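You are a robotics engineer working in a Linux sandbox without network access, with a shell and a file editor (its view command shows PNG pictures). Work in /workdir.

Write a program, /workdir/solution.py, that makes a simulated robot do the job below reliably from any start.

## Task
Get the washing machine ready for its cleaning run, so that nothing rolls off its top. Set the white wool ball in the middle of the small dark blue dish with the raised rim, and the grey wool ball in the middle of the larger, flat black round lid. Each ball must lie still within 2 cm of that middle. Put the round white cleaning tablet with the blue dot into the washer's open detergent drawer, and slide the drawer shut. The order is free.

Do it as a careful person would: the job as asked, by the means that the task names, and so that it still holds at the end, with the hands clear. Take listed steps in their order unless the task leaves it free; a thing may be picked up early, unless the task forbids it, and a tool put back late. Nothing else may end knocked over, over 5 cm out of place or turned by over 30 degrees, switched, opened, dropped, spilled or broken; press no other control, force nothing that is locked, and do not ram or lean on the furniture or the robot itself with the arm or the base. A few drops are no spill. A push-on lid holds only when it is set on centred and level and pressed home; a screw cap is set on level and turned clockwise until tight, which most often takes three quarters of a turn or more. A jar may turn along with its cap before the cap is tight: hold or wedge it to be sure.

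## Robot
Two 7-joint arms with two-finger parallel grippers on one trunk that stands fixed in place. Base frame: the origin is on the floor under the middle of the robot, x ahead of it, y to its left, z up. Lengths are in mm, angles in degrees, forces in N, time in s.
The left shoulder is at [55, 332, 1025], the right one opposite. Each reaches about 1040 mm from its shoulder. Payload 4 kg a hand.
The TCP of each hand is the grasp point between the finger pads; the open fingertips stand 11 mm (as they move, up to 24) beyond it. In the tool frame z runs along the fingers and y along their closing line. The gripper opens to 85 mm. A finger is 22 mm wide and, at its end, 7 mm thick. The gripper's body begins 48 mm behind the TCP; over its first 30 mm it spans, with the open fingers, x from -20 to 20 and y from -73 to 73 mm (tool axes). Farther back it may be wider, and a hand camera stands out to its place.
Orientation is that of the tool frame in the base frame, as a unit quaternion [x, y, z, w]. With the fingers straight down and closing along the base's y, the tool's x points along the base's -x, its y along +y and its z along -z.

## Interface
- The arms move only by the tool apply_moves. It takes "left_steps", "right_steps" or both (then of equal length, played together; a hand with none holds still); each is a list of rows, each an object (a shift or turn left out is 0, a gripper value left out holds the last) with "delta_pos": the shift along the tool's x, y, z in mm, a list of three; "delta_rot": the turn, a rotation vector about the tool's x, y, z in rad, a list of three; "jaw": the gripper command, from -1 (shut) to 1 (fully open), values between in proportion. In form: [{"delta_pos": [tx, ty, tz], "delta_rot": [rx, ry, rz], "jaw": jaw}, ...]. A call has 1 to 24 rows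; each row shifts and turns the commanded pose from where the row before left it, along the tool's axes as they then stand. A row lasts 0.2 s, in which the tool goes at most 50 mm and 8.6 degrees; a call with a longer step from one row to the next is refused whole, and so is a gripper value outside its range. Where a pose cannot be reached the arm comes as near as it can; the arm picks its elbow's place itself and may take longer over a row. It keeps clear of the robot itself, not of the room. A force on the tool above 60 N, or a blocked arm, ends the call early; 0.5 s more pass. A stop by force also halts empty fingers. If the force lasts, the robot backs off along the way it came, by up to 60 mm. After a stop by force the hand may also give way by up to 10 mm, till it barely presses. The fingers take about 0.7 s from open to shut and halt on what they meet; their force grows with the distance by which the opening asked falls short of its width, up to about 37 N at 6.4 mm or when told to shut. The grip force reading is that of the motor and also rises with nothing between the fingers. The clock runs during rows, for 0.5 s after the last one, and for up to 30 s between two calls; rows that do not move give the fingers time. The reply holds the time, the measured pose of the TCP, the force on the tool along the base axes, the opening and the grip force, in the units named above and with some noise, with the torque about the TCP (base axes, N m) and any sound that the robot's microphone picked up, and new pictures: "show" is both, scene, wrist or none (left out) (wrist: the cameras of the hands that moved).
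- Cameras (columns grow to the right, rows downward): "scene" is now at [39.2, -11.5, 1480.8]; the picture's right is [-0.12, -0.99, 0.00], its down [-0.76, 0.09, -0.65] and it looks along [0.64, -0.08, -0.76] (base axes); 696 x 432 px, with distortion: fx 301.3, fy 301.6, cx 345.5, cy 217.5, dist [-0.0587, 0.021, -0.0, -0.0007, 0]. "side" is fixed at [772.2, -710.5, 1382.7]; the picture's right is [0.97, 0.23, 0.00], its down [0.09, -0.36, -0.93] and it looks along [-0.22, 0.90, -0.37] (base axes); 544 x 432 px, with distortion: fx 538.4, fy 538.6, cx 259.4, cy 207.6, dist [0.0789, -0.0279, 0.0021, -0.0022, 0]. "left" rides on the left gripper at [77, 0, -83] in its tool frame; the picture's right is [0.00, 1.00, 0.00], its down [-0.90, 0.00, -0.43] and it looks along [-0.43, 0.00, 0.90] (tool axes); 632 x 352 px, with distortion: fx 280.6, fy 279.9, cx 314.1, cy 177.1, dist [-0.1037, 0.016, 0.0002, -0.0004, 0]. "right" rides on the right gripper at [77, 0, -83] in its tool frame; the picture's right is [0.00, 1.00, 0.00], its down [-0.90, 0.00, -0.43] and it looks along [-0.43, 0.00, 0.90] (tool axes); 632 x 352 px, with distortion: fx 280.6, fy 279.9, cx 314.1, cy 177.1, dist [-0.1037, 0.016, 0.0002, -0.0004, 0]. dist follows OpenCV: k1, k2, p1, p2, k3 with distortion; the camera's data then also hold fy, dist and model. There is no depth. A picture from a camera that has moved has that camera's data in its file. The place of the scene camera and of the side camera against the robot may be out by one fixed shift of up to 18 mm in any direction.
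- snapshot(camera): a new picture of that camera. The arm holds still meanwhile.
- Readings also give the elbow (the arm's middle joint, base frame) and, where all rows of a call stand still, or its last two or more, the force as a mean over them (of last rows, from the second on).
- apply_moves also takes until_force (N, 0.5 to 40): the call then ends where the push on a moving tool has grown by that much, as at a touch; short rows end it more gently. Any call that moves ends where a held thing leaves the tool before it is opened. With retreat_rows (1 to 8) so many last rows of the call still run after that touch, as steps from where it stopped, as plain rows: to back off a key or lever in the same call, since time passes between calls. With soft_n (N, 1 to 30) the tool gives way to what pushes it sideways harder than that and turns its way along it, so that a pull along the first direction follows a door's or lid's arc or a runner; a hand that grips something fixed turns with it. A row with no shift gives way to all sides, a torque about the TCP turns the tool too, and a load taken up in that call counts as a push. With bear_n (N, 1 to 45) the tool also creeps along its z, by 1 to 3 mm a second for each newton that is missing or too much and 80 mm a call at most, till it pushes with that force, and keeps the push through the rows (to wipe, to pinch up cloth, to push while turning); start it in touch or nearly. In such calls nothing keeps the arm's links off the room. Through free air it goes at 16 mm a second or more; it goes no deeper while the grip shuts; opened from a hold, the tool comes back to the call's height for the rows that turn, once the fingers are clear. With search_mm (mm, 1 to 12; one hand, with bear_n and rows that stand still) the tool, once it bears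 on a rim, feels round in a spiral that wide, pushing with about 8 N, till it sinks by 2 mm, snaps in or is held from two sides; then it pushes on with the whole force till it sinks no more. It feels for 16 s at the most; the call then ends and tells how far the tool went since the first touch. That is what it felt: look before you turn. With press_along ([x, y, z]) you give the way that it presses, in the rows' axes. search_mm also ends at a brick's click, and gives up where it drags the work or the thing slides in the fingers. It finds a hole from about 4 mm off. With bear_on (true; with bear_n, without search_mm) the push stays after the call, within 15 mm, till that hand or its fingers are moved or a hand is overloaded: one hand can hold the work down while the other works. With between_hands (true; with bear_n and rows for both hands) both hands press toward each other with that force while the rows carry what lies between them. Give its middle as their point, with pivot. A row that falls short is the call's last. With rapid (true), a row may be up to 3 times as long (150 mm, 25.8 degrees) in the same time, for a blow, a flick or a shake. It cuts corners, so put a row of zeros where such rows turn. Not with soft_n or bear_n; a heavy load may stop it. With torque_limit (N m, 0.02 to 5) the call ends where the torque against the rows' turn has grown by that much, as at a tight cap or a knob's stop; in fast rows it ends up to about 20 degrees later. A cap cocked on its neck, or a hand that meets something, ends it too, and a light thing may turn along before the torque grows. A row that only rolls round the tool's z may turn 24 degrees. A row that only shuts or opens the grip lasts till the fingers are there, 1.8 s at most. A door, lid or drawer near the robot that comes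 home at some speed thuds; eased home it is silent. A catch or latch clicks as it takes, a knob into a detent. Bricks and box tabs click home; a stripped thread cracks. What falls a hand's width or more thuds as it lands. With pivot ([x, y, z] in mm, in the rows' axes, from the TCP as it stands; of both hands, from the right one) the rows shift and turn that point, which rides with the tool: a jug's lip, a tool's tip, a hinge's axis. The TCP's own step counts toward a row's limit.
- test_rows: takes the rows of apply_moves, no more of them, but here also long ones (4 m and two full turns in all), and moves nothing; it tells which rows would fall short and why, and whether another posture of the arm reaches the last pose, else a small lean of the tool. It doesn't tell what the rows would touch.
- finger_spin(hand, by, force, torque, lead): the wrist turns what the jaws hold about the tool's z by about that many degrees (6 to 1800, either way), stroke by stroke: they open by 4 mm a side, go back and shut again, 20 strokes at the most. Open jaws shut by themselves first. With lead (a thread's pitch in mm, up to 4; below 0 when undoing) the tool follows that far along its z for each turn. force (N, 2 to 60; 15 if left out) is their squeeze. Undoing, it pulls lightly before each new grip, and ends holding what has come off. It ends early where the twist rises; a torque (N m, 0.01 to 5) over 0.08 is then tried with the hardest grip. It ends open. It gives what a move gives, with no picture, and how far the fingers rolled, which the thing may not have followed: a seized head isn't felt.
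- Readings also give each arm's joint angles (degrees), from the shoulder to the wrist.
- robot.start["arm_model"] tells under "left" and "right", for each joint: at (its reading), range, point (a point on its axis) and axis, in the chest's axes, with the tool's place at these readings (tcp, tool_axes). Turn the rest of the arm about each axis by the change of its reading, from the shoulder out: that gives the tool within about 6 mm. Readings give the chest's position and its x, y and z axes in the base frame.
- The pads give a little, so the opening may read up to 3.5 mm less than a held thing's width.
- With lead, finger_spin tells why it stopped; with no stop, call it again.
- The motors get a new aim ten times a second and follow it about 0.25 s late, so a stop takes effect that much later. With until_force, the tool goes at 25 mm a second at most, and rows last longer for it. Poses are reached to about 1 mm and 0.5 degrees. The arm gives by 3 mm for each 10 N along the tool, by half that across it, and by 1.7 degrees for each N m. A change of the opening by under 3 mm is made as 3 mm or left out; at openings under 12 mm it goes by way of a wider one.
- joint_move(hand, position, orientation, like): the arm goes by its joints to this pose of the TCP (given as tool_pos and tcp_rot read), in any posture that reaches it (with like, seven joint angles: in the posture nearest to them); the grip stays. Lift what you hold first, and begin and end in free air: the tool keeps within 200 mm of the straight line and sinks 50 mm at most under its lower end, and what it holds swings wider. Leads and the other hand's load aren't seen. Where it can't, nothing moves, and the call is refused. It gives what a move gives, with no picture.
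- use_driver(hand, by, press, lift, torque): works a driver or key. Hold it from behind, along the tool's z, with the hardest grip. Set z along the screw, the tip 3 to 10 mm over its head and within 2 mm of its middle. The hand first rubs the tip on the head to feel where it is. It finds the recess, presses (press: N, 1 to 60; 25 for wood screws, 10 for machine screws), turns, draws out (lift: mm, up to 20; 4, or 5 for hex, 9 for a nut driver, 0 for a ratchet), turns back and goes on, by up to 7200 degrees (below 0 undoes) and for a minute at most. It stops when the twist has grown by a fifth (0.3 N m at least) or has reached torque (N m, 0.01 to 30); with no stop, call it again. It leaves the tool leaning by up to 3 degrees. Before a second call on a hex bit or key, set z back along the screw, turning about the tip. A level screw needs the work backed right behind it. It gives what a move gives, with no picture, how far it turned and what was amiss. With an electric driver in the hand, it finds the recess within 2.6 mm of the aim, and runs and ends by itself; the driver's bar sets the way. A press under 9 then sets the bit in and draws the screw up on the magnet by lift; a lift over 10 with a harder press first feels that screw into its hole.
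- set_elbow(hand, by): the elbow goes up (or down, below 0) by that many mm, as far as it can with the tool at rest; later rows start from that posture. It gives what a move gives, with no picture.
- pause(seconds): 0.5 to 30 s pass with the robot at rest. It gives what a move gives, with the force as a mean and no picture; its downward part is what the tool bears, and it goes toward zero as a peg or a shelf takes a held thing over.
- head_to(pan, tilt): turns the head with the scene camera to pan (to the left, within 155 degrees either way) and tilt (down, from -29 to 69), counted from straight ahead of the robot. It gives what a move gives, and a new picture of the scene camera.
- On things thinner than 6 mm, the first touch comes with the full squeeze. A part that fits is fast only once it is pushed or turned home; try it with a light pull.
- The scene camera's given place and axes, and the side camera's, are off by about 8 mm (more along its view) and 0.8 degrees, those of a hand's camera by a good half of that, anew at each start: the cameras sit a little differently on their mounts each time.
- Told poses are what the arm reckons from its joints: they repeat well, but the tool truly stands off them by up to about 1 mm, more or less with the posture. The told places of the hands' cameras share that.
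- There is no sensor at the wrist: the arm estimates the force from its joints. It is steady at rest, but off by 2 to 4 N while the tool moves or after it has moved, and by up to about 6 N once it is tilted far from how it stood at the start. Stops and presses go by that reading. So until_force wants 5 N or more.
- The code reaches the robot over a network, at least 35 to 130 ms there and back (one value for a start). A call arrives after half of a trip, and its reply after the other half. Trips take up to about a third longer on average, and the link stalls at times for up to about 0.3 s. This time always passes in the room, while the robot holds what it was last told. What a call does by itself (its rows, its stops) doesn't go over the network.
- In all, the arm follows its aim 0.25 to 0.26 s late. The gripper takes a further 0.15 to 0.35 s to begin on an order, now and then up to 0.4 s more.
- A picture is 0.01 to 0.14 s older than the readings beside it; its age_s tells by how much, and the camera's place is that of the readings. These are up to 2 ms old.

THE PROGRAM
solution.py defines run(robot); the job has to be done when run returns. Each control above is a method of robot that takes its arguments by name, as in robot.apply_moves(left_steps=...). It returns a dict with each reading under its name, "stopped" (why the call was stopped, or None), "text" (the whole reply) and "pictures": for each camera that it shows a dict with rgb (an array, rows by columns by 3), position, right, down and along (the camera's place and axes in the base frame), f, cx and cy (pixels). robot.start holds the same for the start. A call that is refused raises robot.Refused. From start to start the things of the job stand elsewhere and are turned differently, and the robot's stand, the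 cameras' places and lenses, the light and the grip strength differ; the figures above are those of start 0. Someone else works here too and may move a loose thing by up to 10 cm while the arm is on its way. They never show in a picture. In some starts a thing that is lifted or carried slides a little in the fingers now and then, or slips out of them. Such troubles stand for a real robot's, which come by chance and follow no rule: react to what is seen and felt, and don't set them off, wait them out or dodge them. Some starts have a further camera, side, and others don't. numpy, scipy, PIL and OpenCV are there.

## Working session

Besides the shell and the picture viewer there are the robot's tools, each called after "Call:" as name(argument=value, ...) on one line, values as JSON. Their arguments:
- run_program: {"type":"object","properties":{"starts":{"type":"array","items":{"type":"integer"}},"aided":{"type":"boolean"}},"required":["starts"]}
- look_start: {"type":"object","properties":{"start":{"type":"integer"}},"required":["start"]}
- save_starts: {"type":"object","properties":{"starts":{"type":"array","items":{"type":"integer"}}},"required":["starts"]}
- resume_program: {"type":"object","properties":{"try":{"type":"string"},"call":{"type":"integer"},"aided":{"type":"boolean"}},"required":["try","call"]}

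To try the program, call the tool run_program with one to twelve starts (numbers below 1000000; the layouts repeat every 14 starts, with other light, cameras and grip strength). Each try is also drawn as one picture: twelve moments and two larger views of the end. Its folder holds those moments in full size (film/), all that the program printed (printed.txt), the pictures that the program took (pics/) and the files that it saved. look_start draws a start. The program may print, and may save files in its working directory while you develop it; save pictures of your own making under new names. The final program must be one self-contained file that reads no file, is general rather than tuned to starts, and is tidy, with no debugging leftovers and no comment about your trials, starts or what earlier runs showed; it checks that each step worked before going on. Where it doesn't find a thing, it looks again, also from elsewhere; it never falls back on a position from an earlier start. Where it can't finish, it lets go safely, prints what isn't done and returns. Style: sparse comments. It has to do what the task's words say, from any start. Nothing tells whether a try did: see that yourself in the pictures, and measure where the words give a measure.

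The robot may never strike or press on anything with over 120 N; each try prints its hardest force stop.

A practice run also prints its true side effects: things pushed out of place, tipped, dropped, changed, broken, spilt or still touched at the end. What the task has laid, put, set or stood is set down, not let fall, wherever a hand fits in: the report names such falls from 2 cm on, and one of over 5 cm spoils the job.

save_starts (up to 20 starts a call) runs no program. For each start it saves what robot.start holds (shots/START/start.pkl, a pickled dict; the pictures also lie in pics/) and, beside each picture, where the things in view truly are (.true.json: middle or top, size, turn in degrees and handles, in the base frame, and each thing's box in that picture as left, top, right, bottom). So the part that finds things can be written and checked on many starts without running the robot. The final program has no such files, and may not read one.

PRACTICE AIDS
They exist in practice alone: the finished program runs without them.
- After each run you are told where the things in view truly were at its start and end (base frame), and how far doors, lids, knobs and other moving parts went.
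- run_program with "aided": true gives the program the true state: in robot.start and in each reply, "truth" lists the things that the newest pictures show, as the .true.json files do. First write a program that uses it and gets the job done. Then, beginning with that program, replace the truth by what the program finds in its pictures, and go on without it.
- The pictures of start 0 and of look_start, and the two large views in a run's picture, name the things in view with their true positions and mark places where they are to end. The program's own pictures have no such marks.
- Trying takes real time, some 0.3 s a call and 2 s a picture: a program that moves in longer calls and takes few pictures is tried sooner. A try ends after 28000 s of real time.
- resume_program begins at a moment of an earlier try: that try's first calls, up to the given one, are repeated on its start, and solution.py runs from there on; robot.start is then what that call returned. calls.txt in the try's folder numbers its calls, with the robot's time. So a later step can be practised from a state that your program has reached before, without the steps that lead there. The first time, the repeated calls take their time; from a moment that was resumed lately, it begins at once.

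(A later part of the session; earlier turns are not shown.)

```bash
sed -n 330,800p /workdir/solution.py
```

```text
    (opening,), _, support = fit_outline(view, lambda values: outline(values[0]), [best], 3)
    return opening, support


def find_washer(view, around, span, step, yaws, level_known):
    """The washer within span of a place, or None."""
    slopes = view.slopes(2.2)
    places = patch(around, span, step)
    best = (-1.0, None)
    for yaw in yaws:
        turned = Washer(0, 0, yaw, 0)
        points = turned.to_base(BODY_EDGES[0]) + places[:, None]
        score = outline_score(view, slopes, points, BODY_EDGES[1] @ turned.axes.T)
        if score.max() > best[0]:
            best = (score.max(), Washer(*places[score.argmax(), :2], yaw, 0))
    rough = best[1]

    def outline(values):
        return washer_outline(Washer(*values[:4]), 0.0 if level_known else values[4])

    guess = [*rough.origin[:2], rough.yaw, find_opening(view, rough)[0], 0.0]
    for reach in (8, 4):
        guess, seen, support = fit_outline(view, outline, guess, reach)
        guess[3] = find_opening(view, Washer(*guess[:4]), guess[4])[0]
    return Washer(*guess[:4]) if seen > 0.4 and support > 0.5 else None


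def measure_scene_shift(view, washer):
    """The error in the scene camera's told place, from the washer as a hand has seen it."""
    points, tangents = washer_outline(washer)
    shifts = lattice(42, 6, 3)
    score = outline_score(view, view.slopes(2.2), points - (shifts @ view.axes)[:, None], tangents)
    return fit_outline(view, lambda s: (points - s @ view.axes, tangents), shifts[score.argmax()], 5)[0]


def resting_centres(name, places, things):
    """Where the middle of a thing is when it lies on the top at these places."""
    places = np.atleast_2d(places)[:, :2]
    level = np.full(len(places), TOP + SIZES[name][1] / 2)
    if name not in RESTS.values():
        for rest in set(RESTS.values()) & set(things):
            level += SIZES[rest][2] * (np.linalg.norm(places - things[rest][:2], axis=1) < SIZES[rest][0])
    return np.c_[places, level]


def disc(name, centres, eye, share, count=16):
    """Points that lie this share of the way from a thing's middle to its silhouette."""
    middles = np.asarray(centres)[..., None, :]
    return middles + share * (round_outline(name, centres, eye, count)[0] - middles)


def share_in_sight(view, name, centre):
    return view.sees(view.project(disc(name, centre, view.position, 1.12, 32))).mean()


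def dot_likeness(view, centres):
    angles = np.linspace(0, 2 * np.pi, 10, endpoint=False)
    ring = np.c_[np.cos(angles), np.sin(angles), np.zeros(10)]
    dot, rim = (view.project(centres[:, None] + 9 * UP + radius * ring) for radius in (4, 15))
    blue = view.log_rgb[..., 1:].min(2) - view.log_rgb[..., 0]
    around = np.sort(np.where(view.sees(rim), sample(blue, rim), np.inf), axis=1)[:, -2]
    plausible = view.sees(dot).all(1) & (sample(view.grey, rim).mean(1) > sample(view.grey, dot).mean(1))
    return np.tanh(2.5 * np.maximum(sample(blue, dot).mean(1) - around, 0)) * plausible


def likeness(view, name, centres):
    """How much the picture looks like the thing at each of these places."""
    if name in RESTS.values():
        inner, outer = (view.project(disc(name, centres, view.position, share, 24)) for share in (0.88, 1.12))
        seen = view.sees(inner) & view.sees(outer)
        return seen_mean(np.tanh(np.maximum(sample(view.light, outer) - sample(view.light, inner), 0)), seen)
    scale = view.scale(centres)
    slopes = view.slopes(np.clip(np.median(scale) * SIZES[name][0] / 14, 1, 3))
    edges = np.maximum(outline_score(view, slopes, *round_outline(name, centres, view.position, 32)), 0)
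    return edges * (scale > PLAIN_TABLET_SCALE) + 2 * dot_likeness(view, centres) if name == 'tablet' else edges


def sharpness(view, name, centres):
    """How much of a thing's outline lies on a crisp step that keeps steady along short arcs, 0 to 1."""
    arcs = int(np.clip(0.7 * SIZES[name][0] * np.median(view.scale(centres)), 8, 36))
    pixels, normals = image_edges(view, *round_outline(name, centres, view.position, 4 * arcs))
    lines = pixels[..., None, :] + np.linspace(-3.75, 3.75, 4)[:, None] * normals[..., None, :]
    jumps = np.einsum('...kc,k->...c', sample(view.log_rgb, lines), [0.5, -1.5, 1.5, -0.5]).reshape(-1, arcs, 4, 3)
    step, scatter = np.linalg.norm(jumps.mean(2), axis=-1), np.linalg.norm(jumps.std(2), axis=-1)
    return seen_mean(step / (step + 2 * scatter + 0.03), view.sees(pixels).reshape(-1, arcs, 4).all(2))


def shade_of(view, name, centre, washer):
    """The thing's brightness against the washer's top around it, and how strongly it is tinted."""
    ground = patch(np.r_[centre[:2], TOP], 160, 12)
    face = np.concatenate([disc(name, centre, view.position, share) for share in (0.25, 0.5, 0.7, 0.8, 0.88)])
    own, top = (sample(view.rgb, pixels)[view.sees(pixels)] + 6
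                for pixels in map(view.project, (face, ground[washer.covers(ground, 60)])))
    if min(len(own), len(top)) < 4:
        return np.nan, np.nan
    own /= np.median(top[top.mean(1) >= 0.5 * np.percentile(top.mean(1), 85)], axis=0)
    colour = np.median(own, axis=0)
    return np.percentile(own.mean(1), 15 if name in RESTS.values() else 80), colour.max() / colour.min()


def pinpoint(view, name, centre, expected):
    """The thing's middle as one picture has it, close to a place; None if it is not there."""
    scale = view.scale(centre)
    if name not in RESTS.values():
        near = patch(centre, 13, np.clip(1 / scale, 0.7, 2))
        scores, needed = sharpness(view, name, near), 0.4 if expected else 0.46
        if name == 'tablet':
            scores = np.maximum(scores * (scale > PLAIN_TABLET_SCALE), (scores + dot_likeness(view, near)) / 2)
            needed += 0.1
        return near[scores.argmax()] if scores.max() > needed else None
    size_is_free = share_in_sight(view, name, centre) > 0.75

    def outline(values):
        points, tangents = round_outline(name, np.r_[values[:2], centre[2]], view.position)
        return points + size_is_free * values[2] * np.cross(tangents, UP), tangents

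    near = patch(centre, 14, 2.0)
    guess = np.r_[near[likeness(view, name, near).argmax(), :2], 0.0]
    (x, y, growth), seen, support = fit_outline(view, outline, guess, max(3, 9 * scale), 1, max(1.2, 1.5 * scale))
    return np.array([x, y, centre[2]]) if seen > 0.3 and support > 0.5 and abs(growth) < 5 else None


def find_things(name, views, centres, washer, last_seen=None):
    """Yields the middle and the brightness of each such thing near the centres, the likeliest first."""
    witnesses = min(len(views), 2 if name in RESTS else 1)
    scores = np.sort([likeness(view, name, centres) for view in views], axis=0)[1 - 2 * witnesses:].mean(0)
    expected = np.zeros(len(centres), bool) if last_seen is None else np.linalg.norm(centres - last_seen, axis=1) < 10
    scores[expected] *= 1.4
    for _ in range(8):
        index = scores.argmax()
        if scores[index] < 0.45:
            return
        best, spent, sightings = centres[index], 0.7, []
        low, high, most_tint = np.multiply(COLOURS[name], (0.5, 1.3, 1.3) if expected[index] else 1)
        for view in views:
            centre = pinpoint(view, name, best, expected[index])
            if centre is None:
                continue
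            shade, tint = shade_of(view, name, centre, washer)
            if low < shade < high and tint < most_tint:
                sightings.append((centre, view.scale(centre) ** 2, shade))
        if len(sightings) >= witnesses:
            places, weights, shades = zip(*sightings)
            best, spent = np.average(places, axis=0, weights=weights), 1.7
            yield best, np.median(shades)
        scores[np.linalg.norm(centres - best, axis=1) < spent * SIZES[name][0]] = 0


def standing_outline(centres, eye, axis):
    """The silhouette of the tablet on its rim: half of each face's rim, and the two ends."""
    radius, height, _ = SIZES['tablet']
    centres = centres[:, None]
    toward = eye - centres
    side = unit(np.cross(toward, axis))
    across = np.linspace(-0.9, 0.9, 8)[:, None]
    rim = radius * (across * side + np.sqrt(1 - across ** 2) * np.cross(axis, side))
    far_rim = rim - np.sign(toward @ axis)[..., None] * height / 2 * axis
    end = radius * side + np.linspace(-0.3, 0.3, 3)[:, None] * height * axis
    half = np.concatenate([far_rim, end], axis=1)
    tangents = np.concatenate([np.cross(axis, rim) / radius, np.broadcast_to(axis, end.shape)], axis=1)
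    return centres + np.concatenate([half, -half], axis=1), np.tile(tangents, (1, 2, 1))


def find_standing_tablet(views, centres):
    """The middle and the axis of the tablet where it stands on its rim at one of the centres."""
    axes = Rotation.from_euler('z', np.arange(0, 180, 10)[:, None], degrees=True).apply([1, 0, 0])
    scores = np.zeros((len(axes), len(centres)))
    for view in views:
        slopes, grey = view.slopes(2.0), sample(view.grey, view.project(centres))
        scores += (grey > 0.25 * np.percentile(grey, 80)) * np.array(
            [outline_score(view, slopes, *standing_outline(centres, view.position, axis)) for axis in axes])
    turn, place = np.unravel_index(scores.argmax(), scores.shape)
    if scores.max() <= 0.4 * len(views):
        raise Setback('the tablet does not stand on its rim')
    return centres[place], axes[turn]


def stereo_points(main, others, washer):
    """Points on what stands on the washer, by matching the pictures over a range of depths."""
    def detail(view):
        return (view.rgb - cv2.GaussianBlur(view.rgb, (0, 0), 3)) * view.open[..., None]

    def overlap(a, b):
        return cv2.boxFilter(cv2.transform(a * b, np.ones((1, 3), np.float32)), -1, (7, 7))

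    rays = main.rays(np.dstack(np.meshgrid(*map(np.arange, main.grey.shape[::-1]))))
    coarse = cv2.resize(rays, None, fx=0.25, fy=0.25, interpolation=cv2.INTER_AREA)
    depths = 1 / np.linspace(1 / 900, 1 / 130, 110)
    own, theirs = detail(main), [detail(view) for view in others]
    energy = overlap(own, own)
    best, best_index = np.zeros_like(energy), np.zeros(energy.shape, np.int16)
    for index, depth in enumerate(depths):
        matches = []
        for view, image in zip(others, theirs):
            pixels = cv2.resize(view.project(main.position + depth * coarse).astype(np.float32), energy.shape[::-1])
            warped = cv2.remap(image, pixels, None, cv2.INTER_LINEAR)
            matches.append(overlap(own, warped) / np.sqrt((energy + 10) * (overlap(warped, warped) + 10)))
        match = (np.sum(matches, axis=0) - 0.7 * np.min(matches, axis=0)) / (len(others) - 0.7)
        best_index[match > best] = index
        best = np.maximum(best, match)
    best_index[(best < 0.8) | (energy < 50) | (cv2.erode(main.open, np.ones((15, 15)), borderValue=0) < 1)] = 0
    cv2.filterSpeckles(best_index, 0, 60, 1)
    sharp = (best_index > 0) & (np.sum(own * own, axis=2) > 0.8 * energy)
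    depth = depths[best_index[sharp]]
    points = main.position + rays[sharp] * depth[:, None]
    on_top = washer.covers(points, 40) & (points[:, 2] > TOP + 25)
    cells, which = np.unique(np.round(points[on_top] / 8), axis=0, return_inverse=True)
    area = np.bincount(which.ravel(), (depth[on_top] / main.focal[0]) ** 2, len(cells))
    return cells[area > 8] * 8


def find_clutter(views, washer):
    points = np.vstack([stereo_points(main, [view for view in views if view is not main], washer) for main in views])
    return points[cKDTree(points).query_ball_point(points, 25, return_length=True) >= 10]


class Arm:
    def __init__(self, robot, side):
        self.robot = robot
        self.side = side
        self.reading = robot.start
        self.camera_shift = None
        self.held = None
        model = robot.start['arm_model'][side]
        chest = np.array(robot.start['chest position'], float)
        points = np.array(model['point'], float) + chest
        self.shoulder = np.r_[points[0, :2], points[1, 2]]
        self.upper = np.linalg.norm(points[3] - points[1])
        self.fore = np.linalg.norm(points[5] - points[3])
        self.hand = np.linalg.norm(model['tcp'] + chest - points[5])
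        self.roll_sign = np.sign(np.dot(model['axis'][6], model['tcp'] + chest - points[5]))
        self.aim = self.pose

    def read(self, name):
        return np.array(self.reading[f'{self.side}_{name}'], float)

    @property
    def axes(self):
        return Rotation.from_quat(self.read('tcp_rot')).as_matrix()

    @property
    def pose(self):
        point, axes = self.read('tool_pos'), self.axes
        lean = np.degrees(np.arccos(np.clip(-axes[2, 2], -1, 1))) * unit(axes[:2, 2])
        side = lean_rotation(lean).inv().apply(axes[:, 0])[0]
        expected = self.bearing(point) - self.roll_sign * self.read('joint angles')[6]
        yaw = expected + (np.degrees(np.arctan2(side[1], side[0])) - expected + 180) % 360 - 180
        return np.r_[point, lean, yaw]

    @property
    def opening(self):
        return float(self.read('width'))

    def bearing(self, point):
        offset = np.asarray(point)[..., :2] - self.shoulder[:2]
        return np.degrees(np.arctan2(offset[..., 1], offset[..., 0]))

    def links(self, poses, axes):
        """Elbow and wrist with the elbow up, and the slack to the nearest joint limit."""
        wrist = poses[:, :3] - self.hand * axes[:, :, 2]
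        span = np.linalg.norm(wrist - self.shoulder, axis=1)
        line = unit(wrist - self.shoulder)
        along = (span ** 2 + self.upper ** 2 - self.fore ** 2) / (2 * span)
        height = np.sqrt(np.maximum(self.upper ** 2 - along ** 2, 0))
        elbow = self.shoulder + along[:, None] * line + height[:, None] * unit(UP - line[:, 2:] * line)
        forearm = unit(wrist - elbow)
        hinge = np.cross(forearm, axes[:, :, 2])
        bend = np.degrees(np.arctan2(np.sum(hinge * unit(np.cross(UP, line)), 1),
                                     np.sum(forearm * axes[:, :, 2], 1)))
        roll = np.abs(poses[:, 5] - self.bearing(wrist))
        slack = np.min([self.upper + self.fore - 4 - span, span - 260,
                        2 * (bend - 6), 3 * (116 - bend), 2 * (172 - roll)], axis=0)
        return elbow, wrist, slack

    def play(self, rows, **options):
        """Returns why the rows ended early, or None."""
        for first in range(0, len(rows), 24):
            self.reading = self.robot.apply_moves(**{f'{self.side}_steps': rows[first:first + 24]}, **options)
            if self.reading['stopped']:
                self.aim = self.pose
                return self.reading['stopped']
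        return None

    def follow(self, path, step, **options):
        poses = np.vstack([self.aim, subdivide([self.aim, *path], step, min(7.5, step / 3))])
        axes = tool_axes(poses)
        rows = [{'delta_pos': (shift @ before).tolist(),
                 'delta_rot': Rotation.from_matrix(before.T @ after).as_rotvec().tolist()}
                for shift, before, after in zip(np.diff(poses[:, :3], axis=0), axes, axes[1:])]
        self.aim = poses[-1]
        return self.play(rows, **options)

    def move(self, *path, step=40.0, **options):
        for leeway in (4, 12):
            stopped = self.follow(path, step, **options)
            if stopped:
                raise Setback(f'the {self.side} arm was stopped: {stopped}')
            miss = np.linalg.norm((self.pose - self.aim) * [1, 1, 1, 1.5, 1.5, 1])
            if miss < leeway:
                return
            self.aim, path = self.pose, path[-1:]
            if miss > 30:
                break
        raise Setback(f'the {self.side} arm fell short')

    def feel(self, goal, force, step):
        """Moves until something pushes back; tells whether it did."""
        return self.follow([goal], step, until_force=force) is not None

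    def upright(self, point, yaw):
        """The pose at the point that leans no more than the reach asks for."""
        poses = np.array([make_pose(point, tilt, self.bearing(point)) for tilt in range(0, 31, 2)])
        poses[:, 5] = yaw
        return poses[np.minimum(self.links(poses, tool_axes(poses))[2], 8).argmax()]

    def set_opening(self, width):
        self.play([{'jaw': float(np.clip(2 * width / FULL_OPENING - 1, -1, 1))}])

    def settle(self):
        self.play([{}, {}])

    def grip(self, name):
        self.set_opening(GRIP)
        self.settle()
        self.held = name
        self.check_grip()

    def holds(self):
        return self.held is not None and GRIP + 3 < self.opening < GRIP + 26

    def check_grip(self):
        if not self.holds():
            raise Setback(f'the {self.held} is not in the fingers')

    def release(self, width):
        self.held = None
        self.set_opening(width)

    def snap(self):
        picture = self.robot.snapshot(camera=self.side)['pictures'][self.side]
        return picture, self.read('tool_pos'), self.axes

    def views(self, snaps):
        if self.camera_shift is None and self.opening > FULL_OPENING - 1:
            self.camera_shift = measure_camera_shift([snap[0] for snap in snaps], *snaps[-1][1:])
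        views = []
        for picture, point, axes in snaps:
            view = View(picture, self.camera_shift)
            hide_fingers(view, point, axes, self.opening)
            if self.held:
                hide_held(view, self.held, point, axes, self.opening)
            views.append(view)
        return views

    def look(self):
        return self.views([self.snap()])[0]


def fingertip_drop(axes, opening):
    """How far the lowest corner of the fingers is below the TCP."""
    return np.abs(axes[..., 2, :]) @ [11, opening / 2 + 7, 24 - 13 * (opening / FULL_OPENING) ** 2.7]


def box_distance(points, low, high):
    outside = np.maximum(np.subtract(low, points), points - np.asarray(high))
    return np.linalg.norm(np.maximum(outside, 0), axis=-1) + np.minimum(outside.max(-1), 0)


class Room:
    """What the hands keep clear of, and the choice of grasps and routes."""

    def __init__(self, washer):
        self.washer = washer
        self.things = {}
        self.failed_poses = []
        self.set_clutter(np.empty((0, 3)))

    def set_clutter(self, points):
        self.clutter = points
        columns = [points - [0, 0, drop] for drop in np.arange(0, 400, 15)]
        filled = np.concatenate(columns)
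        self.tree = cKDTree(np.unique(np.round(filled[filled[:, 2] > TOP] / 8), axis=0) * 8)

    def note(self, name, centre):
        self.things[name] = centre
        own = np.linalg.norm((self.clutter - centre)[:, :2], axis=1) < SIZES[name][0] + 22
        own &= self.clutter[:, 2] < centre[2] + SIZES[name][1] / 2 + 22
        if own.any():
            self.set_clutter(self.clutter[~own])

    def margins(self, arm, poses, opening, ignore=()):
        """For each pose, the least of the clearances and of the joints' slack."""
        axes = tool_axes(poses)
        elbow, wrist, slack = arm.links(poses, axes)
        tips = [(0, side * (opening / 2 + out), z, 11) for side in (-1, 1) for out, z in ((0, 6), (2, -12), (8, -32))]
        if arm.held:
            tips.append((0, 0, 3, 27) if arm.held in RESTS else (0, 0, 4, SIZES[arm.held][0]))
        spheres = np.vstack([tips, HAND_BODY])
        centres = poses[:, None, :3] + np.einsum('nij,kj->nki', axes, spheres[:, :3])
        share = np.linspace(0.2, 1, 5)[:, None]
        centres = np.concatenate([centres, wrist[:, None] + share * (elbow - wrist)[:, None]], axis=1)
        radii = np.r_[spheres[:, 3], [50.0] * 5]
        body = np.arange(len(radii)) >= len(tips)

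        local = self.washer.to_local(centres)
        gaps = [self.tree.query(centres, distance_upper_bound=100)[0] - radii]
        gaps += [box_distance(local, *box) - radii for box in FURNITURE]
        gaps.append(np.where(body, 2 * (box_distance(local, *WASHER_BODY) - radii), np.inf))
        for name, centre in self.things.items():
            radius, height, face = SIZES[name]
            offset = centres - centre
            if name in RESTS:
                gap = np.linalg.norm(offset, axis=-1) - radius - radii
            else:
                section = np.stack([np.linalg.norm(offset[..., :2], axis=-1), offset[..., 2]], axis=-1)
                hollow = radius - 7 if 0 < face < height else -radius
                gap = np.where(body, 2, 4) * (box_distance(section, (hollow, -height), (radius, height / 2)) - radii)
            if name not in ignore:
                gaps.append(gap)
            elif name not in RESTS:
                gaps.append(np.where(body, gap, np.inf))
        return np.minimum(np.min(gaps, axis=(0, 2)), slack)

    def best_pose(self, arm, point, opening, ignore, tilts, rolls, stages, most_slant=1.0):
        """The roomiest and most upright hand pose at the point, and its cost.

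        stages(poses) gives the poses that the hand passes through for each of them.
        The slant is the sine of the closing line's slope.
        """
        options = np.array([(tilt, swing, roll) for tilt, swing, roll in product(tilts, range(-45, 46, 5), rolls)
                            if tilt or not swing])
        poses = np.array([make_pose(point, tilt, arm.bearing(point) + swing, roll) for tilt, swing, roll in options])
        passed = stages(poses)
        margin = np.min([self.margins(arm, stage, opening, ignore) for stage in passed], axis=0)
        axes = tool_axes(poses)
        slant = np.abs(axes[:, 2, 1])
        cost = np.abs(options - options[0] * [0, 0, 1]) @ [0.4, 0.1, 0.05] + 60 * slant
        cost += 0.1 * np.maximum(32 - margin, 0) ** 2
        for failed in self.failed_poses:
            cost += 15 * np.exp(-np.sum(((poses - failed) / [200, 200, 200, 25, 25, 25]) ** 2, axis=1))
        cost[(margin < 1) | (slant > most_slant) | (passed[0][:, 2] - fingertip_drop(axes, 44) < TOP + 2)] = np.inf
        return cost.min(), poses[cost.argmin()]

    def route(self, arm, goal):
        """The shortest roomy path to the goal, with up to two points on the way."""
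        start, opening = arm.pose, arm.opening
        ends = self.margins(arm, np.array([start, goal]), opening)
        inward = unit((arm.shoulder - (start[:3] + goal[:3]) / 2) * [1, 1, 0])
        across = np.cross(UP, unit((goal - start)[:3]))
        paths = [[start, goal]]
        detours = product((0.05, 0.3), (0, 45, 100, 170, 250), (0, 90, 180), (0, -70, 70, -140, 140))
        for share, rise, back, aside in detours:
            detour = rise * UP + back * inward + aside * across
            paths.append([start, *(shifted(start + t * (goal - start), detour) for t in (share, 1 - share)), goal])
        weights = [1, 1, 4 if arm.held else 1]
        lengths = [np.linalg.norm(np.diff(path, axis=0)[:, :3] * weights, axis=1).sum() for path in paths]
        best, best_cost = None, np.inf
        for index in np.argsort(lengths):
            if lengths[index] >= best_cost:
                break
            margin = self.margins(arm, subdivide(paths[index], 15, 5), opening).min()
            cost = lengths[index] + 12 * max(min(30, ends.min()) - margin, 0)
            if margin > min(2, ends.min() - 3) and cost < best_cost:
                best, best_cost = paths[index], cost
        if best is None:
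            raise Setback(f'no clear way for the {arm.side} arm')
        return best[1:]


PARKED = {'left': make_pose((320, 500, 1230), 20, 25), 'right': make_pose((330, -500, 1230), 20, -25)}
# Places to look from: the hand, its point in the washer's frame, its tilt and its heading.
```

```bash
sed -n 800,1273p /workdir/solution.py
```

```text
# Places to look from: the hand, its point in the washer's frame, its tilt and its heading.
SURVEY = [('left', point, 60, -15)
          for point in ((90, -170, 1235), (90, -230, 1235), (110, -200, 1290), (90, -260, 1290))]
LEFT_STRIP = [('left', (20, -50, 1235), 60, -5)]
LOOKOUTS = [('left', (60, -40, 1200), 25, 0), ('left', (240, -40, 1200), 40, -10), ('left', (240, -140, 1260), 45, -35),
            ('right', (0, -280, 1240), 30, 15), ('right', (40, -480, 1290), 45, 25)]
CARRY_STEP = 16.0
# Heights of the TCP: with the tablet just clear of the dish, and clear of the washer's edge.
CARRY_HEIGHT = 1022.0
CLEAR_HEIGHT = 1032.0
# How far off the middle a ball may seem to a hand's camera, and to the head's.
SEAT_TOLERANCE = 11.0
FAR_SIGHT_TOLERANCE = 17.0
GOALS = {'tablet': 'tablet in the drawer', 'drawer': 'drawer shut',
         'grey ball': 'grey ball on the lid', 'white ball': 'white ball in the dish'}


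def is_parked(arm):
    return np.abs(arm.pose - PARKED[arm.side]).max() < 10


def ball_grasp_stages(poses):
    return [poses, shifted(poses, 28 * UP), backed_off(poses, 45), backed_off(poses, 90)]


def ball_seat_stages(poses):
    return [poses, shifted(poses, 26 * UP), short_of(poses), backed_off(poses, 45), backed_off(poses, 90)]


def short_of(pose):
    """Where a hand with a ball in it can see the place that the ball goes to."""
    axes = tool_axes(pose)
    moved = shifted(pose, 26 * UP)
    moved[..., :2] -= (15 + 55 * axes[..., 2:, 0]) * unit(axes[..., :2, 0])
    return moved


def tablet_grasp(pose):
    """From a pose at the tablet's middle, the one where the closing fingers just clear what it lies on."""
    axes = tool_axes(pose)
    return backed_off(pose, ((fingertip_drop(axes, 44) - 6) / -axes[..., 2, 2])[..., None])


def tablet_stages(poses):
    return [shifted(tablet_grasp(poses), height * UP) for height in (0, 40, 110)]


class Job:
    def __init__(self, robot):
        self.robot = robot
        self.left, self.right = self.arms = Arm(robot, 'left'), Arm(robot, 'right')
        self.room = None
        self.scene_shift = None
        self.tablet_fell_at = None
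        self.tablet_set_down = False
        self.done = set()

    def travel(self, arm, goal, step=40.0):
        arm.move(*(self.room.route(arm, goal) if self.room else [goal]), step=step)

    def park(self, arm):
        if not is_parked(arm):
            self.travel(arm, PARKED[arm.side])

    def go(self, arm, goal):
        self.park(self.left if arm is self.right else self.right)
        self.travel(arm, goal, CARRY_STEP if arm.held else 40.0)

    def scene(self, pan=0, tilt=45):
        return View(self.robot.head_to(pan=pan, tilt=tilt)['pictures']['scene'], self.scene_shift)

    def look_over_top(self, washer, lookouts):
        views = []
        for arm in self.arms:
            poses = [make_pose(washer.to_base(point), *lean) for side, point, *lean in lookouts if side == arm.side]
            snaps = [arm.snap() for pose in poses if self.attempt(self.go, arm, pose)]
            views += arm.views(snaps) if snaps else []
        return views

    def look_at_drawer(self, washer):
        self.travel(self.left, make_pose(washer.to_base((-130, 0, 1130)), 35, 0))
        return self.left.look()

    def survey(self):
        for arm in (self.right, self.left):
            self.park(arm)
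        for pan, tilt in ((0, 45), (15, 52), (-15, 40)):
            scene = self.scene(pan, tilt)
            rough = find_washer(scene, (540, 200, 0), 260, 10, range(-12, 13, 4), False)
            if rough:
                break
        else:
            raise Setback('the washer is not in sight')
        tops = self.look_over_top(rough, SURVEY)
        if len(tops) < 3:
            raise Setback('the top of the washer is not clear to see')
        strip = self.look_over_top(rough, LEFT_STRIP)
        self.left.move(make_pose(rough.to_base((-90, -40, 1220)), 45, -5))
        front = self.look_at_drawer(rough)
        washer = find_washer(front, rough.origin, 48, 4, rough.yaw + np.array([-2, 0, 2]), True)
        if washer is None:
            raise Setback('the drawer is not clear to see')
        self.scene_shift = measure_scene_shift(scene, washer)
        scene.position += self.scene_shift @ scene.axes
        self.room = Room(washer)
        self.room.set_clutter(find_clutter(tops, washer))
        self.find_all([scene, front, *strip, *tops])

    def find_all(self, views):
        washer = self.room.washer
        places = patch(washer.to_base((*TOP_EXTENT.mean(0), 0)), 370, 5)
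        places = places[washer.covers(places)]

        def found(name, count):
            centres = resting_centres(name, places, self.room.things)
            return list(islice(find_things(name, views, centres, washer), count))

        for name in ('dish', 'lid', 'tablet'):
            for centre, _ in found(name, name not in self.done):
                self.room.note(name, centre)
        balls = found('white ball', 2)
        shades = [shade for _, shade in balls]
        divide = np.mean(shades) if len(balls) == 2 and max(shades) > 1.25 * min(shades) else WHITE_FROM
        for centre, shade in balls[::-1]:
            self.room.note('white ball' if shade > divide else 'grey ball', centre)

    def search(self):
        """Looks over the whole top again."""
        for arm in self.arms:
            self.park(arm)
        washer = self.room.washer
        scene, front = self.scene(), self.look_at_drawer(washer)
        if 'tablet' not in self.done and self.tablet_in_drawer(front):
            self.done.add('tablet')
        self.find_all([scene, front, *self.look_over_top(washer, LEFT_STRIP + SURVEY + LOOKOUTS)])
        if self.tablet_set_down and 'tablet' not in self.room.things:
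            self.done.add('tablet')

    def place_of(self, name):
        if name not in self.room.things:
            raise Setback(f'the {name} is not in sight')
        return self.room.things[name]

    def sight(self, view, name):
        """Finds a thing anew; returns how far it is from where it was thought to be."""
        known, room = self.place_of(name), self.room
        places = patch(known, 132, 3)
        free = room.washer.covers(places, 10)
        for other, centre in room.things.items():
            if other != name and (other in RESTS) == (name in RESTS) and 'tablet' not in (name, other):
                free &= np.linalg.norm((places - centre)[:, :2], axis=1) > 1.5 * SIZES[other][0]
        centres = resting_centres(name, places[free], room.things)
        for centre, _ in find_things(name, [view], centres, room.washer, known):
            room.note(name, centre)
            return flat_distance(centre, known)
        raise Setback(f'the {name} is not where it was')

    def tablet_lies_on(self, rest):
        things = self.room.things
        return {'tablet', rest} <= set(things) and flat_distance(things['tablet'], things[rest]) < SIZES[rest][0]

    def tablet_aim(self):
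        """The tablet's middle; in the dish, a point further from the rim."""
        centre = self.place_of('tablet')
        if not self.tablet_lies_on('dish'):
            return centre
        inward = (self.place_of('dish') - centre) * [1, 1, 0]
        return centre + unit(inward) * np.clip(np.linalg.norm(inward) - 18, 0, 7)

    def plan_tablet(self):
        for opening in (54,) if self.tablet_lies_on('dish') else (66, 54):
            cost, pose = self.room.best_pose(self.right, self.tablet_aim(), opening, ['tablet'], range(0, 41, 4),
                                             range(120, -61, -15), tablet_stages, most_slant=0.15)
            if np.isfinite(cost):
                return opening, pose
        raise Setback('there is no room to take the tablet')

    def take_tablet(self):
        arm = self.right
        for _ in range(5):
            opening, pose = self.plan_tablet()
            arm.set_opening(FULL_OPENING)
            self.go(arm, tablet_stages(pose)[2])
            if self.sight(arm.look(), 'tablet') > 12:
                continue
            pose[:3] = self.tablet_aim()
            arm.move(tablet_stages(pose)[1], step=25)
            arm.set_opening(opening)
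            if self.sight(arm.look(), 'tablet') < 8:
                break
        else:
            raise Setback('the tablet does not keep still')
        pose[:3] = self.tablet_aim()
        grasp = tablet_grasp(pose)
        arm.move(shifted(grasp, 22 * UP), step=12)
        arm.move(grasp, step=5, until_force=10)
        arm.grip('tablet')
        del self.room.things['tablet']
        arm.move(shifted(grasp, 28 * UP), step=10)
        arm.check_grip()

    def plan_tip(self, centre, way):
        """The cost, the path and the landing place of a stroke that tips the tablet this way."""
        def stroke(poses):
            return [shifted(poses, along * way + up * UP) for along, up in ((-38, 50), (-38, 0), (8, 0), (8, 50))]

        room, landing = self.room, centre + 31 * way
        cost, pose = room.best_pose(self.right, centre + 34 * UP, 14, [], range(0, 31, 5), (120, 60, 0), stroke)
        for name, other in room.things.items():
            cost += 5 * max(SIZES[name][0] + SIZES['tablet'][0] - flat_distance(landing, other), 0)
        return cost if room.washer.covers(landing, -35) else np.inf, stroke(pose), landing

    def tip_tablet(self):
        """Lays the tablet flat if it stands on its rim near where it fell."""
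        arm, room = self.right, self.room
        room.things.pop('tablet', None)
        spot = np.r_[self.tablet_fell_at[:2], TOP + SIZES['tablet'][0]]
        views = []
        for roll in (120, 45, -30):
            cost, pose = room.best_pose(arm, spot + 130 * UP, FULL_OPENING, [], range(0, 41, 8), [roll], lambda p: [p])
            if np.isfinite(cost) and self.attempt(self.go, arm, pose):
                views.append(arm.look())
        places = patch(spot, 130, 2)
        centre, axis = find_standing_tablet(views, places[room.washer.covers(places, -10)])
        cost, path, landing = min((self.plan_tip(centre, way) for way in (axis, -axis)), key=lambda plan: plan[0])
        if np.isinf(cost):
            raise Setback('there is no room to tip the tablet')
        self.go(arm, path[0])
        arm.set_opening(14)
        arm.move(*path[1:], step=5, until_force=10)
        room.note('tablet', resting_centres('tablet', landing, room.things)[0])

    def over_drawer(self, height):
        washer = self.room.washer
        return self.right.upright(washer.to_base((PANEL_BACK + 42 - washer.opening, 0, height)), washer.yaw + 180)

    def load_tablet(self):
        arm, washer = self.right, self.room.washer
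        self.take_tablet()
        self.go(arm, arm.upright(washer.to_base((75, 0, CARRY_HEIGHT)), washer.yaw + 180))
        arm.move(self.over_drawer(CARRY_HEIGHT), step=CARRY_STEP)
        down = DRAWER_FLOOR + 9 + HELD_AT['tablet'][2]
        arm.move(self.over_drawer(down + 60), step=CARRY_STEP)
        if not arm.feel(self.over_drawer(down + 10), 8, 5):
            arm.feel(self.over_drawer(down - 5), 6, 2)
        arm.check_grip()
        if arm.pose[2] > down + 16:
            raise Setback('the tablet is held up above the floor of the drawer')
        arm.release(64)
        self.tablet_set_down = True
        arm.move(self.over_drawer(down + 60), self.over_drawer(CLEAR_HEIGHT), step=20)
        if not self.tablet_in_drawer(arm.look()):
            raise Setback('the tablet is not seen in the drawer')

    def tablet_in_drawer(self, view):
        washer = self.room.washer
        places = washer.to_base(patch([30 - washer.opening, 0, DRAWER_FLOOR + 9], 90, 3))
        inside = np.abs(washer.to_local(places)[:, 1]) < 60
        return any(find_things('tablet', [view], places[inside], washer))

    def shut_drawer(self):
        arm, washer = self.right, self.room.washer

        def at_handle(opening, height=HANDLE_HEIGHT):
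            return arm.upright(washer.to_base((HANDLE_FRONT - 11 - opening, 0, height)), washer.yaw + 180)

        def opening_felt():
            return HANDLE_FRONT - 11 - washer.to_local(arm.pose[:3])[0]

        clear = washer.opening + 25
        self.go(arm, at_handle(clear, CLEAR_HEIGHT))
        arm.set_opening(0)
        arm.move(at_handle(clear, 930), step=25)
        arm.move(at_handle(clear), step=5, until_force=10)
        arm.feel(at_handle(10), 40, 5)
        arm.feel(at_handle(-12), 22, 0.95)
        for force in (24, 40):
            home = arm.feel(at_handle(-58), force, 2) and opening_felt() < 4.5
            if home:
                break
        felt = max(opening_felt(), 0)
        arm.move(at_handle(felt + 30), at_handle(felt + 30, CLEAR_HEIGHT), step=20)
        arm.set_opening(FULL_OPENING)
        self.park(arm)
        seen, support = find_opening(self.look_at_drawer(washer), washer)
        washer.opening = seen if seen > felt + 16 and support > 0.5 else felt
        if not home or washer.opening > felt:
            raise Setback(f'the drawer stands open by {washer.opening:.0f} mm')

    def seat_of(self, name):
        rest = RESTS[name]
        return np.r_[self.place_of(rest)[:2], TOP + SIZES[rest][2] + BALL_RADIUS]

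    def plan_seat(self, arm, name):
        return self.room.best_pose(arm, self.seat_of(name) - BALL_SINK * UP, FULL_OPENING, [name, RESTS[name]],
                                   range(20, 71, 5), (0, -20, 20), ball_seat_stages)

    def plan_grasp(self, name):
        """The cost, the arm and the pose of the best way to take a ball."""
        plans = []
        for arm in self.arms:
            cost, pose = self.room.best_pose(arm, self.place_of(name) - BALL_SINK * UP, FULL_OPENING, [name],
                                             range(10, 76, 5), (0, -20, 20), ball_grasp_stages)
            plans.append((cost + self.plan_seat(arm, name)[0] + 8 * is_parked(arm), arm, pose))
        return min(plans, key=lambda plan: plan[0])

    def take_ball(self, name):
        for _ in range(4):
            cost, arm, pose = self.plan_grasp(name)
            if np.isinf(cost):
                raise Setback(f'there is no room to take the {name}')
            self.go(arm, backed_off(pose, 90))
            if self.sight(arm.look(), name) > 12:
                continue
            pose[:2] = self.place_of(name)[:2]
            arm.move(backed_off(pose, 45), step=15)
            if self.sight(arm.look(), name) < 8:
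                break
        else:
            raise Setback(f'the {name} does not keep still')
        pose[:2] = self.place_of(name)[:2]
        arm.move(backed_off(pose, 30), pose, step=12)
        arm.grip(name)
        del self.room.things[name]
        arm.move(shifted(pose, 28 * UP), step=8)
        arm.check_grip()
        return arm

    def set_ball(self, arm, name):
        rest = RESTS[name]
        for _ in range(4):
            cost, pose = self.plan_seat(arm, name)
            if np.isinf(cost):
                raise Setback(f'there is no room over the {rest}')
            self.go(arm, short_of(pose))
            if self.sight(arm.look(), rest) > 12:
                continue
            overhang = tool_axes(pose) @ HELD_AT[name]
            pose[:2] = (self.seat_of(name) - overhang)[:2]
            arm.move(shifted(pose, 26 * UP), step=CARRY_STEP)
            view = arm.look()
            if share_in_sight(view, rest, self.place_of(rest)) < 0.4 or self.sight(view, rest) < 8:
                break
        else:
            raise Setback(f'the {rest} does not keep still')
        pose[:2] = (self.seat_of(name) - overhang)[:2]
        self.leave(arm, pose)

    def leave(self, arm, pose):
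        """Lowers what the hand holds to the pose, lets go and draws back."""
        name = arm.held
        arm.feel(shifted(pose, -4 * UP), 6, 2)
        arm.check_grip()
        self.room.note(name, resting_centres(name, pose, self.room.things)[0])
        arm.release(56)
        if name in RESTS:
            arm.set_opening(75)
            arm.move(shifted(pose, 8 * UP), step=5)
            arm.set_opening(FULL_OPENING)
        arm.move(backed_off(arm.aim, 84), step=14)

    def offset_of(self, name):
        return flat_distance(self.place_of(name), self.seat_of(name))

    def offset_in(self, view, name):
        self.sight(view, RESTS[name])
        self.sight(view, name)
        return self.offset_of(name)

    def seat_ball(self, name):
        if self.offset_of(name) < 30:
            _, arm, pose = self.plan_grasp(name)
            self.go(arm, backed_off(pose, 90))
        else:
            arm = self.move_ball(name)
        for _ in range(3):
            before = self.place_of(name)
            self.robot.pause(seconds=2)
            if self.offset_in(arm.look(), name) > SEAT_TOLERANCE:
                arm = self.move_ball(name)
            elif flat_distance(before, self.place_of(name)) < 5:
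                return
        raise Setback(f'the {name} does not stay in the middle')

    def move_ball(self, name):
        if self.tablet_lies_on(RESTS[name]):
            raise Setback(f'the tablet lies on the {RESTS[name]}')
        arm = self.take_ball(name)
        self.set_ball(arm, name)
        return arm

    def put_down(self, arm):
        """Leaves what the hand holds on the nearest free spot of the top."""
        washer, name = self.room.washer, arm.held
        places = patch(np.r_[arm.pose[:2], TOP + BALL_RADIUS - BALL_SINK], 400, 20)
        places = places[washer.covers(places, -60)]
        for place in places[np.argsort(np.linalg.norm(places - arm.pose[:3], axis=1))]:
            pose = np.r_[place, arm.pose[3:]]
            if self.room.margins(arm, np.array(ball_grasp_stages(pose)), FULL_OPENING).min() > 10:
                self.go(arm, shifted(pose, 30 * UP))
                self.leave(arm, pose if name in RESTS else shifted(pose, -3.5 * UP))
                return
        raise Setback(f'there is no free spot for the {name}')

    def withdraw(self):
        """Empties the hands and takes them out of the way."""
        for arm in self.arms:
            arm.settle()
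            if not arm.holds():
                if arm.held == 'tablet':
                    self.tablet_fell_at = arm.pose[:3]
                arm.release(max(arm.opening, 75 if arm.held in RESTS else 60))
            if arm.pose[2] < CLEAR_HEIGHT + 30:
                rise = max(CLEAR_HEIGHT - arm.pose[2], 5 if arm.held else 70)
                self.attempt(arm.move, backed_off(arm.pose, min(rise / -arm.axes[2, 2], 160)), step=CARRY_STEP)
            if arm.held:
                self.put_down(arm)
            arm.set_opening(FULL_OPENING)
        for arm in self.arms:
            self.park(arm)

    def review(self):
        """With the hands clear, counts each ball as undone that the head does not see in its place."""
        self.withdraw()
        view = self.scene()
        for name in self.done & set(RESTS):
            self.done.discard(name)
            if self.attempt(self.offset_in, view, name) and self.offset_of(name) < FAR_SIGHT_TOLERANCE:
                self.done.add(name)

    def attempt(self, action, *arguments, **options):
        try:
            action(*arguments, **options)
        except (Setback, ValueError, self.robot.Refused) as trouble:
            print(f'Setback: {trouble}')
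            return False
        return True

    def finish(self, goal, step, *arguments):
        for _ in range(3):
            if goal in self.done:
                return
            if self.attempt(step, *arguments):
                self.done.add(goal)
                return
            self.room.failed_poses += [arm.pose for arm in self.arms]
            if self.attempt(self.withdraw):
                self.attempt(self.search)

    def work(self):
        if not any(self.attempt(self.survey) for _ in range(3)):
            return
        if set(self.room.things) != set(SIZES):
            self.attempt(self.search)
        for _ in range(3):
            self.finish('tablet', self.load_tablet)
            if 'tablet' not in self.done and self.tablet_fell_at is not None:
                if self.attempt(self.tip_tablet):
                    self.finish('tablet', self.load_tablet)
                self.attempt(self.withdraw)
            if 'tablet' in self.done:
                self.finish('drawer', self.shut_drawer)
            for name in RESTS:
                self.finish(name, self.seat_ball, name)
            self.attempt(self.review)
            if self.done == set(GOALS):
                return


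def run(robot):
    job = Job(robot)
    job.work()
    missing = [text for goal, text in GOALS.items() if goal not in job.done]
    print('Not done: ' + '; '.join(missing) if missing else 'The washer is ready.')
```

View /workdir/runs/029_start71/film.png

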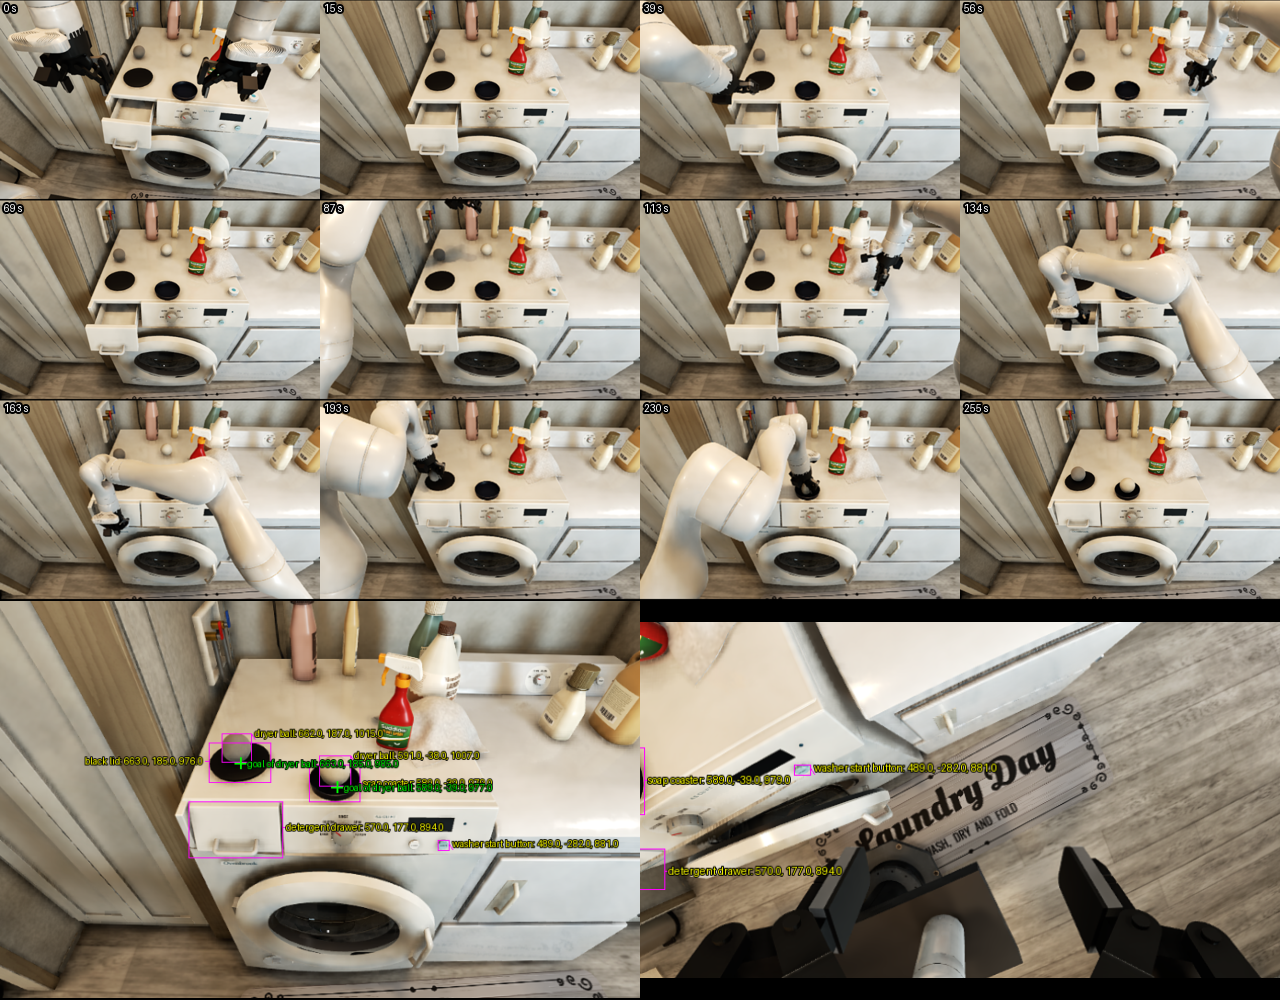

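```bash
cd /workdir/runs; ls 029_start71; cat 029_start71/printed.txt; cut -c1-170 029_start71/calls.txt | sed -n 20,100p
```

```text
calls.txt
film
film.png
pics
printed.txt
solution.py
Setback: the right arm was stopped: stopped in row 1 (right hand): the held thing left the tool; the commanded pose is now the measured one
The washer is ready.
20 41.0 s apply_moves
21 45.6 s apply_moves
22 45.7 s snapshot
23 47.1 s apply_moves
24 48.3 s apply_moves
25 48.4 s snapshot
26 49.5 s apply_moves
27 51.1 s apply_moves
28 52.5 s apply_moves
29 53.5 s apply_moves
30 54.7 s apply_moves
31 55.3 s apply_moves
32 56.3 s apply_moves
33 57.2 s apply_moves
34 58.0 s apply_moves
35 59.0 s apply_moves
36 60.2 s apply_moves
37 61.8 s apply_moves
38 63.2 s apply_moves
39 67.8 s apply_moves
40 68.9 s head_to
41 71.6 s apply_moves
42 71.7 s snapshot
43 73.6 s apply_moves
44 73.7 s snapshot
45 75.8 s apply_moves
46 75.9 s snapshot
47 77.1 s apply_moves
48 77.2 s snapshot
49 79.0 s apply_moves
50 79.0 s snapshot
51 80.0 s apply_moves
52 80.1 s snapshot
53 82.3 s apply_moves
54 82.4 s snapshot
55 84.8 s apply_moves
56 84.8 s snapshot
57 87.4 s apply_moves
58 87.5 s snapshot
59 92.3 s apply_moves
60 96.1 s apply_moves
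61 96.2 s snapshot
62 98.8 s apply_moves
63 98.8 s snapshot
64 107.3 s apply_moves
65 110.6 s apply_moves
66 110.7 s snapshot
67 112.0 s apply_moves
68 113.2 s apply_moves
69 113.3 s snapshot
70 114.4 s apply_moves
71 116.0 s apply_moves
72 117.2 s apply_moves
73 118.2 s apply_moves
74 119.4 s apply_moves
75 124.8 s apply_moves
76 127.1 s apply_moves
77 129.7 s apply_moves
78 131.3 s apply_moves
79 133.9 s apply_moves
80 136.1 s apply_moves
81 137.5 s apply_moves
82 139.5 s apply_moves
83 139.6 s snapshot
84 141.4 s apply_moves
85 143.0 s apply_moves
86 144.8 s apply_moves
87 147.6 s apply_moves
88 152.9 s apply_moves
89 154.6 s apply_moves
90 159.9 s apply_moves
91 162.5 s apply_moves
92 165.1 s apply_moves
93 166.7 s apply_moves
94 172.1 s apply_moves
95 174.3 s apply_moves
96 177.6 s apply_moves
97 177.7 s snapshot
98 181.4 s apply_moves
99 181.5 s snapshot
100 183.6 s apply_moves
```

```bash
cd /workdir/runs; for s in 73 77; do echo == $s; cat 029_start$s/printed.txt; cut -c1-150 029_start$s/calls.txt | sed -n 50,84p; done
```

```text
== 73
The washer is ready.
50 112.7 s apply_moves
51 115.1 s apply_moves
52 115.3 s snapshot
53 118.2 s apply_moves
54 118.4 s snapshot
55 119.9 s apply_moves
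56 120.0 s snapshot
57 121.8 s apply_moves
58 123.2 s apply_moves
59 124.8 s apply_moves
60 126.2 s apply_moves
61 129.5 s apply_moves
62 129.6 s snapshot
63 130.7 s apply_moves
64 130.8 s snapshot
65 134.7 s apply_moves
66 136.0 s apply_moves
67 137.2 s apply_moves
68 138.4 s apply_moves
69 139.6 s apply_moves
70 141.6 s apply_moves
71 144.2 s pause
72 144.4 s snapshot
73 147.3 s pause
74 147.4 s snapshot
75 150.7 s apply_moves
76 150.8 s snapshot
77 152.2 s apply_moves
78 152.3 s snapshot
79 154.0 s apply_moves
80 155.5 s apply_moves
81 157.1 s apply_moves
82 158.5 s apply_moves
83 163.6 s apply_moves
84 163.8 s snapshot
== 77
The washer is ready.
50 111.2 s apply_moves
51 111.5 s snapshot
52 114.9 s apply_moves
53 115.0 s snapshot
54 116.4 s apply_moves
55 116.5 s snapshot
56 118.2 s apply_moves
57 119.7 s apply_moves
58 121.2 s apply_moves
59 122.6 s apply_moves
60 127.1 s apply_moves
61 127.2 s snapshot
62 128.4 s apply_moves
63 128.5 s snapshot
64 132.4 s apply_moves
65 133.6 s apply_moves
66 134.8 s apply_moves
67 136.0 s apply_moves
68 137.2 s apply_moves
69 139.3 s apply_moves
70 141.9 s pause
71 142.0 s snapshot
72 146.0 s apply_moves
73 151.7 s apply_moves
74 151.8 s snapshot
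75 153.1 s apply_moves
76 153.3 s snapshot
77 155.1 s apply_moves
78 157.2 s apply_moves
79 158.2 s apply_moves
80 159.7 s apply_moves
81 164.3 s apply_moves
82 164.4 s snapshot
83 165.8 s apply_moves
84 166.0 s snapshot
```

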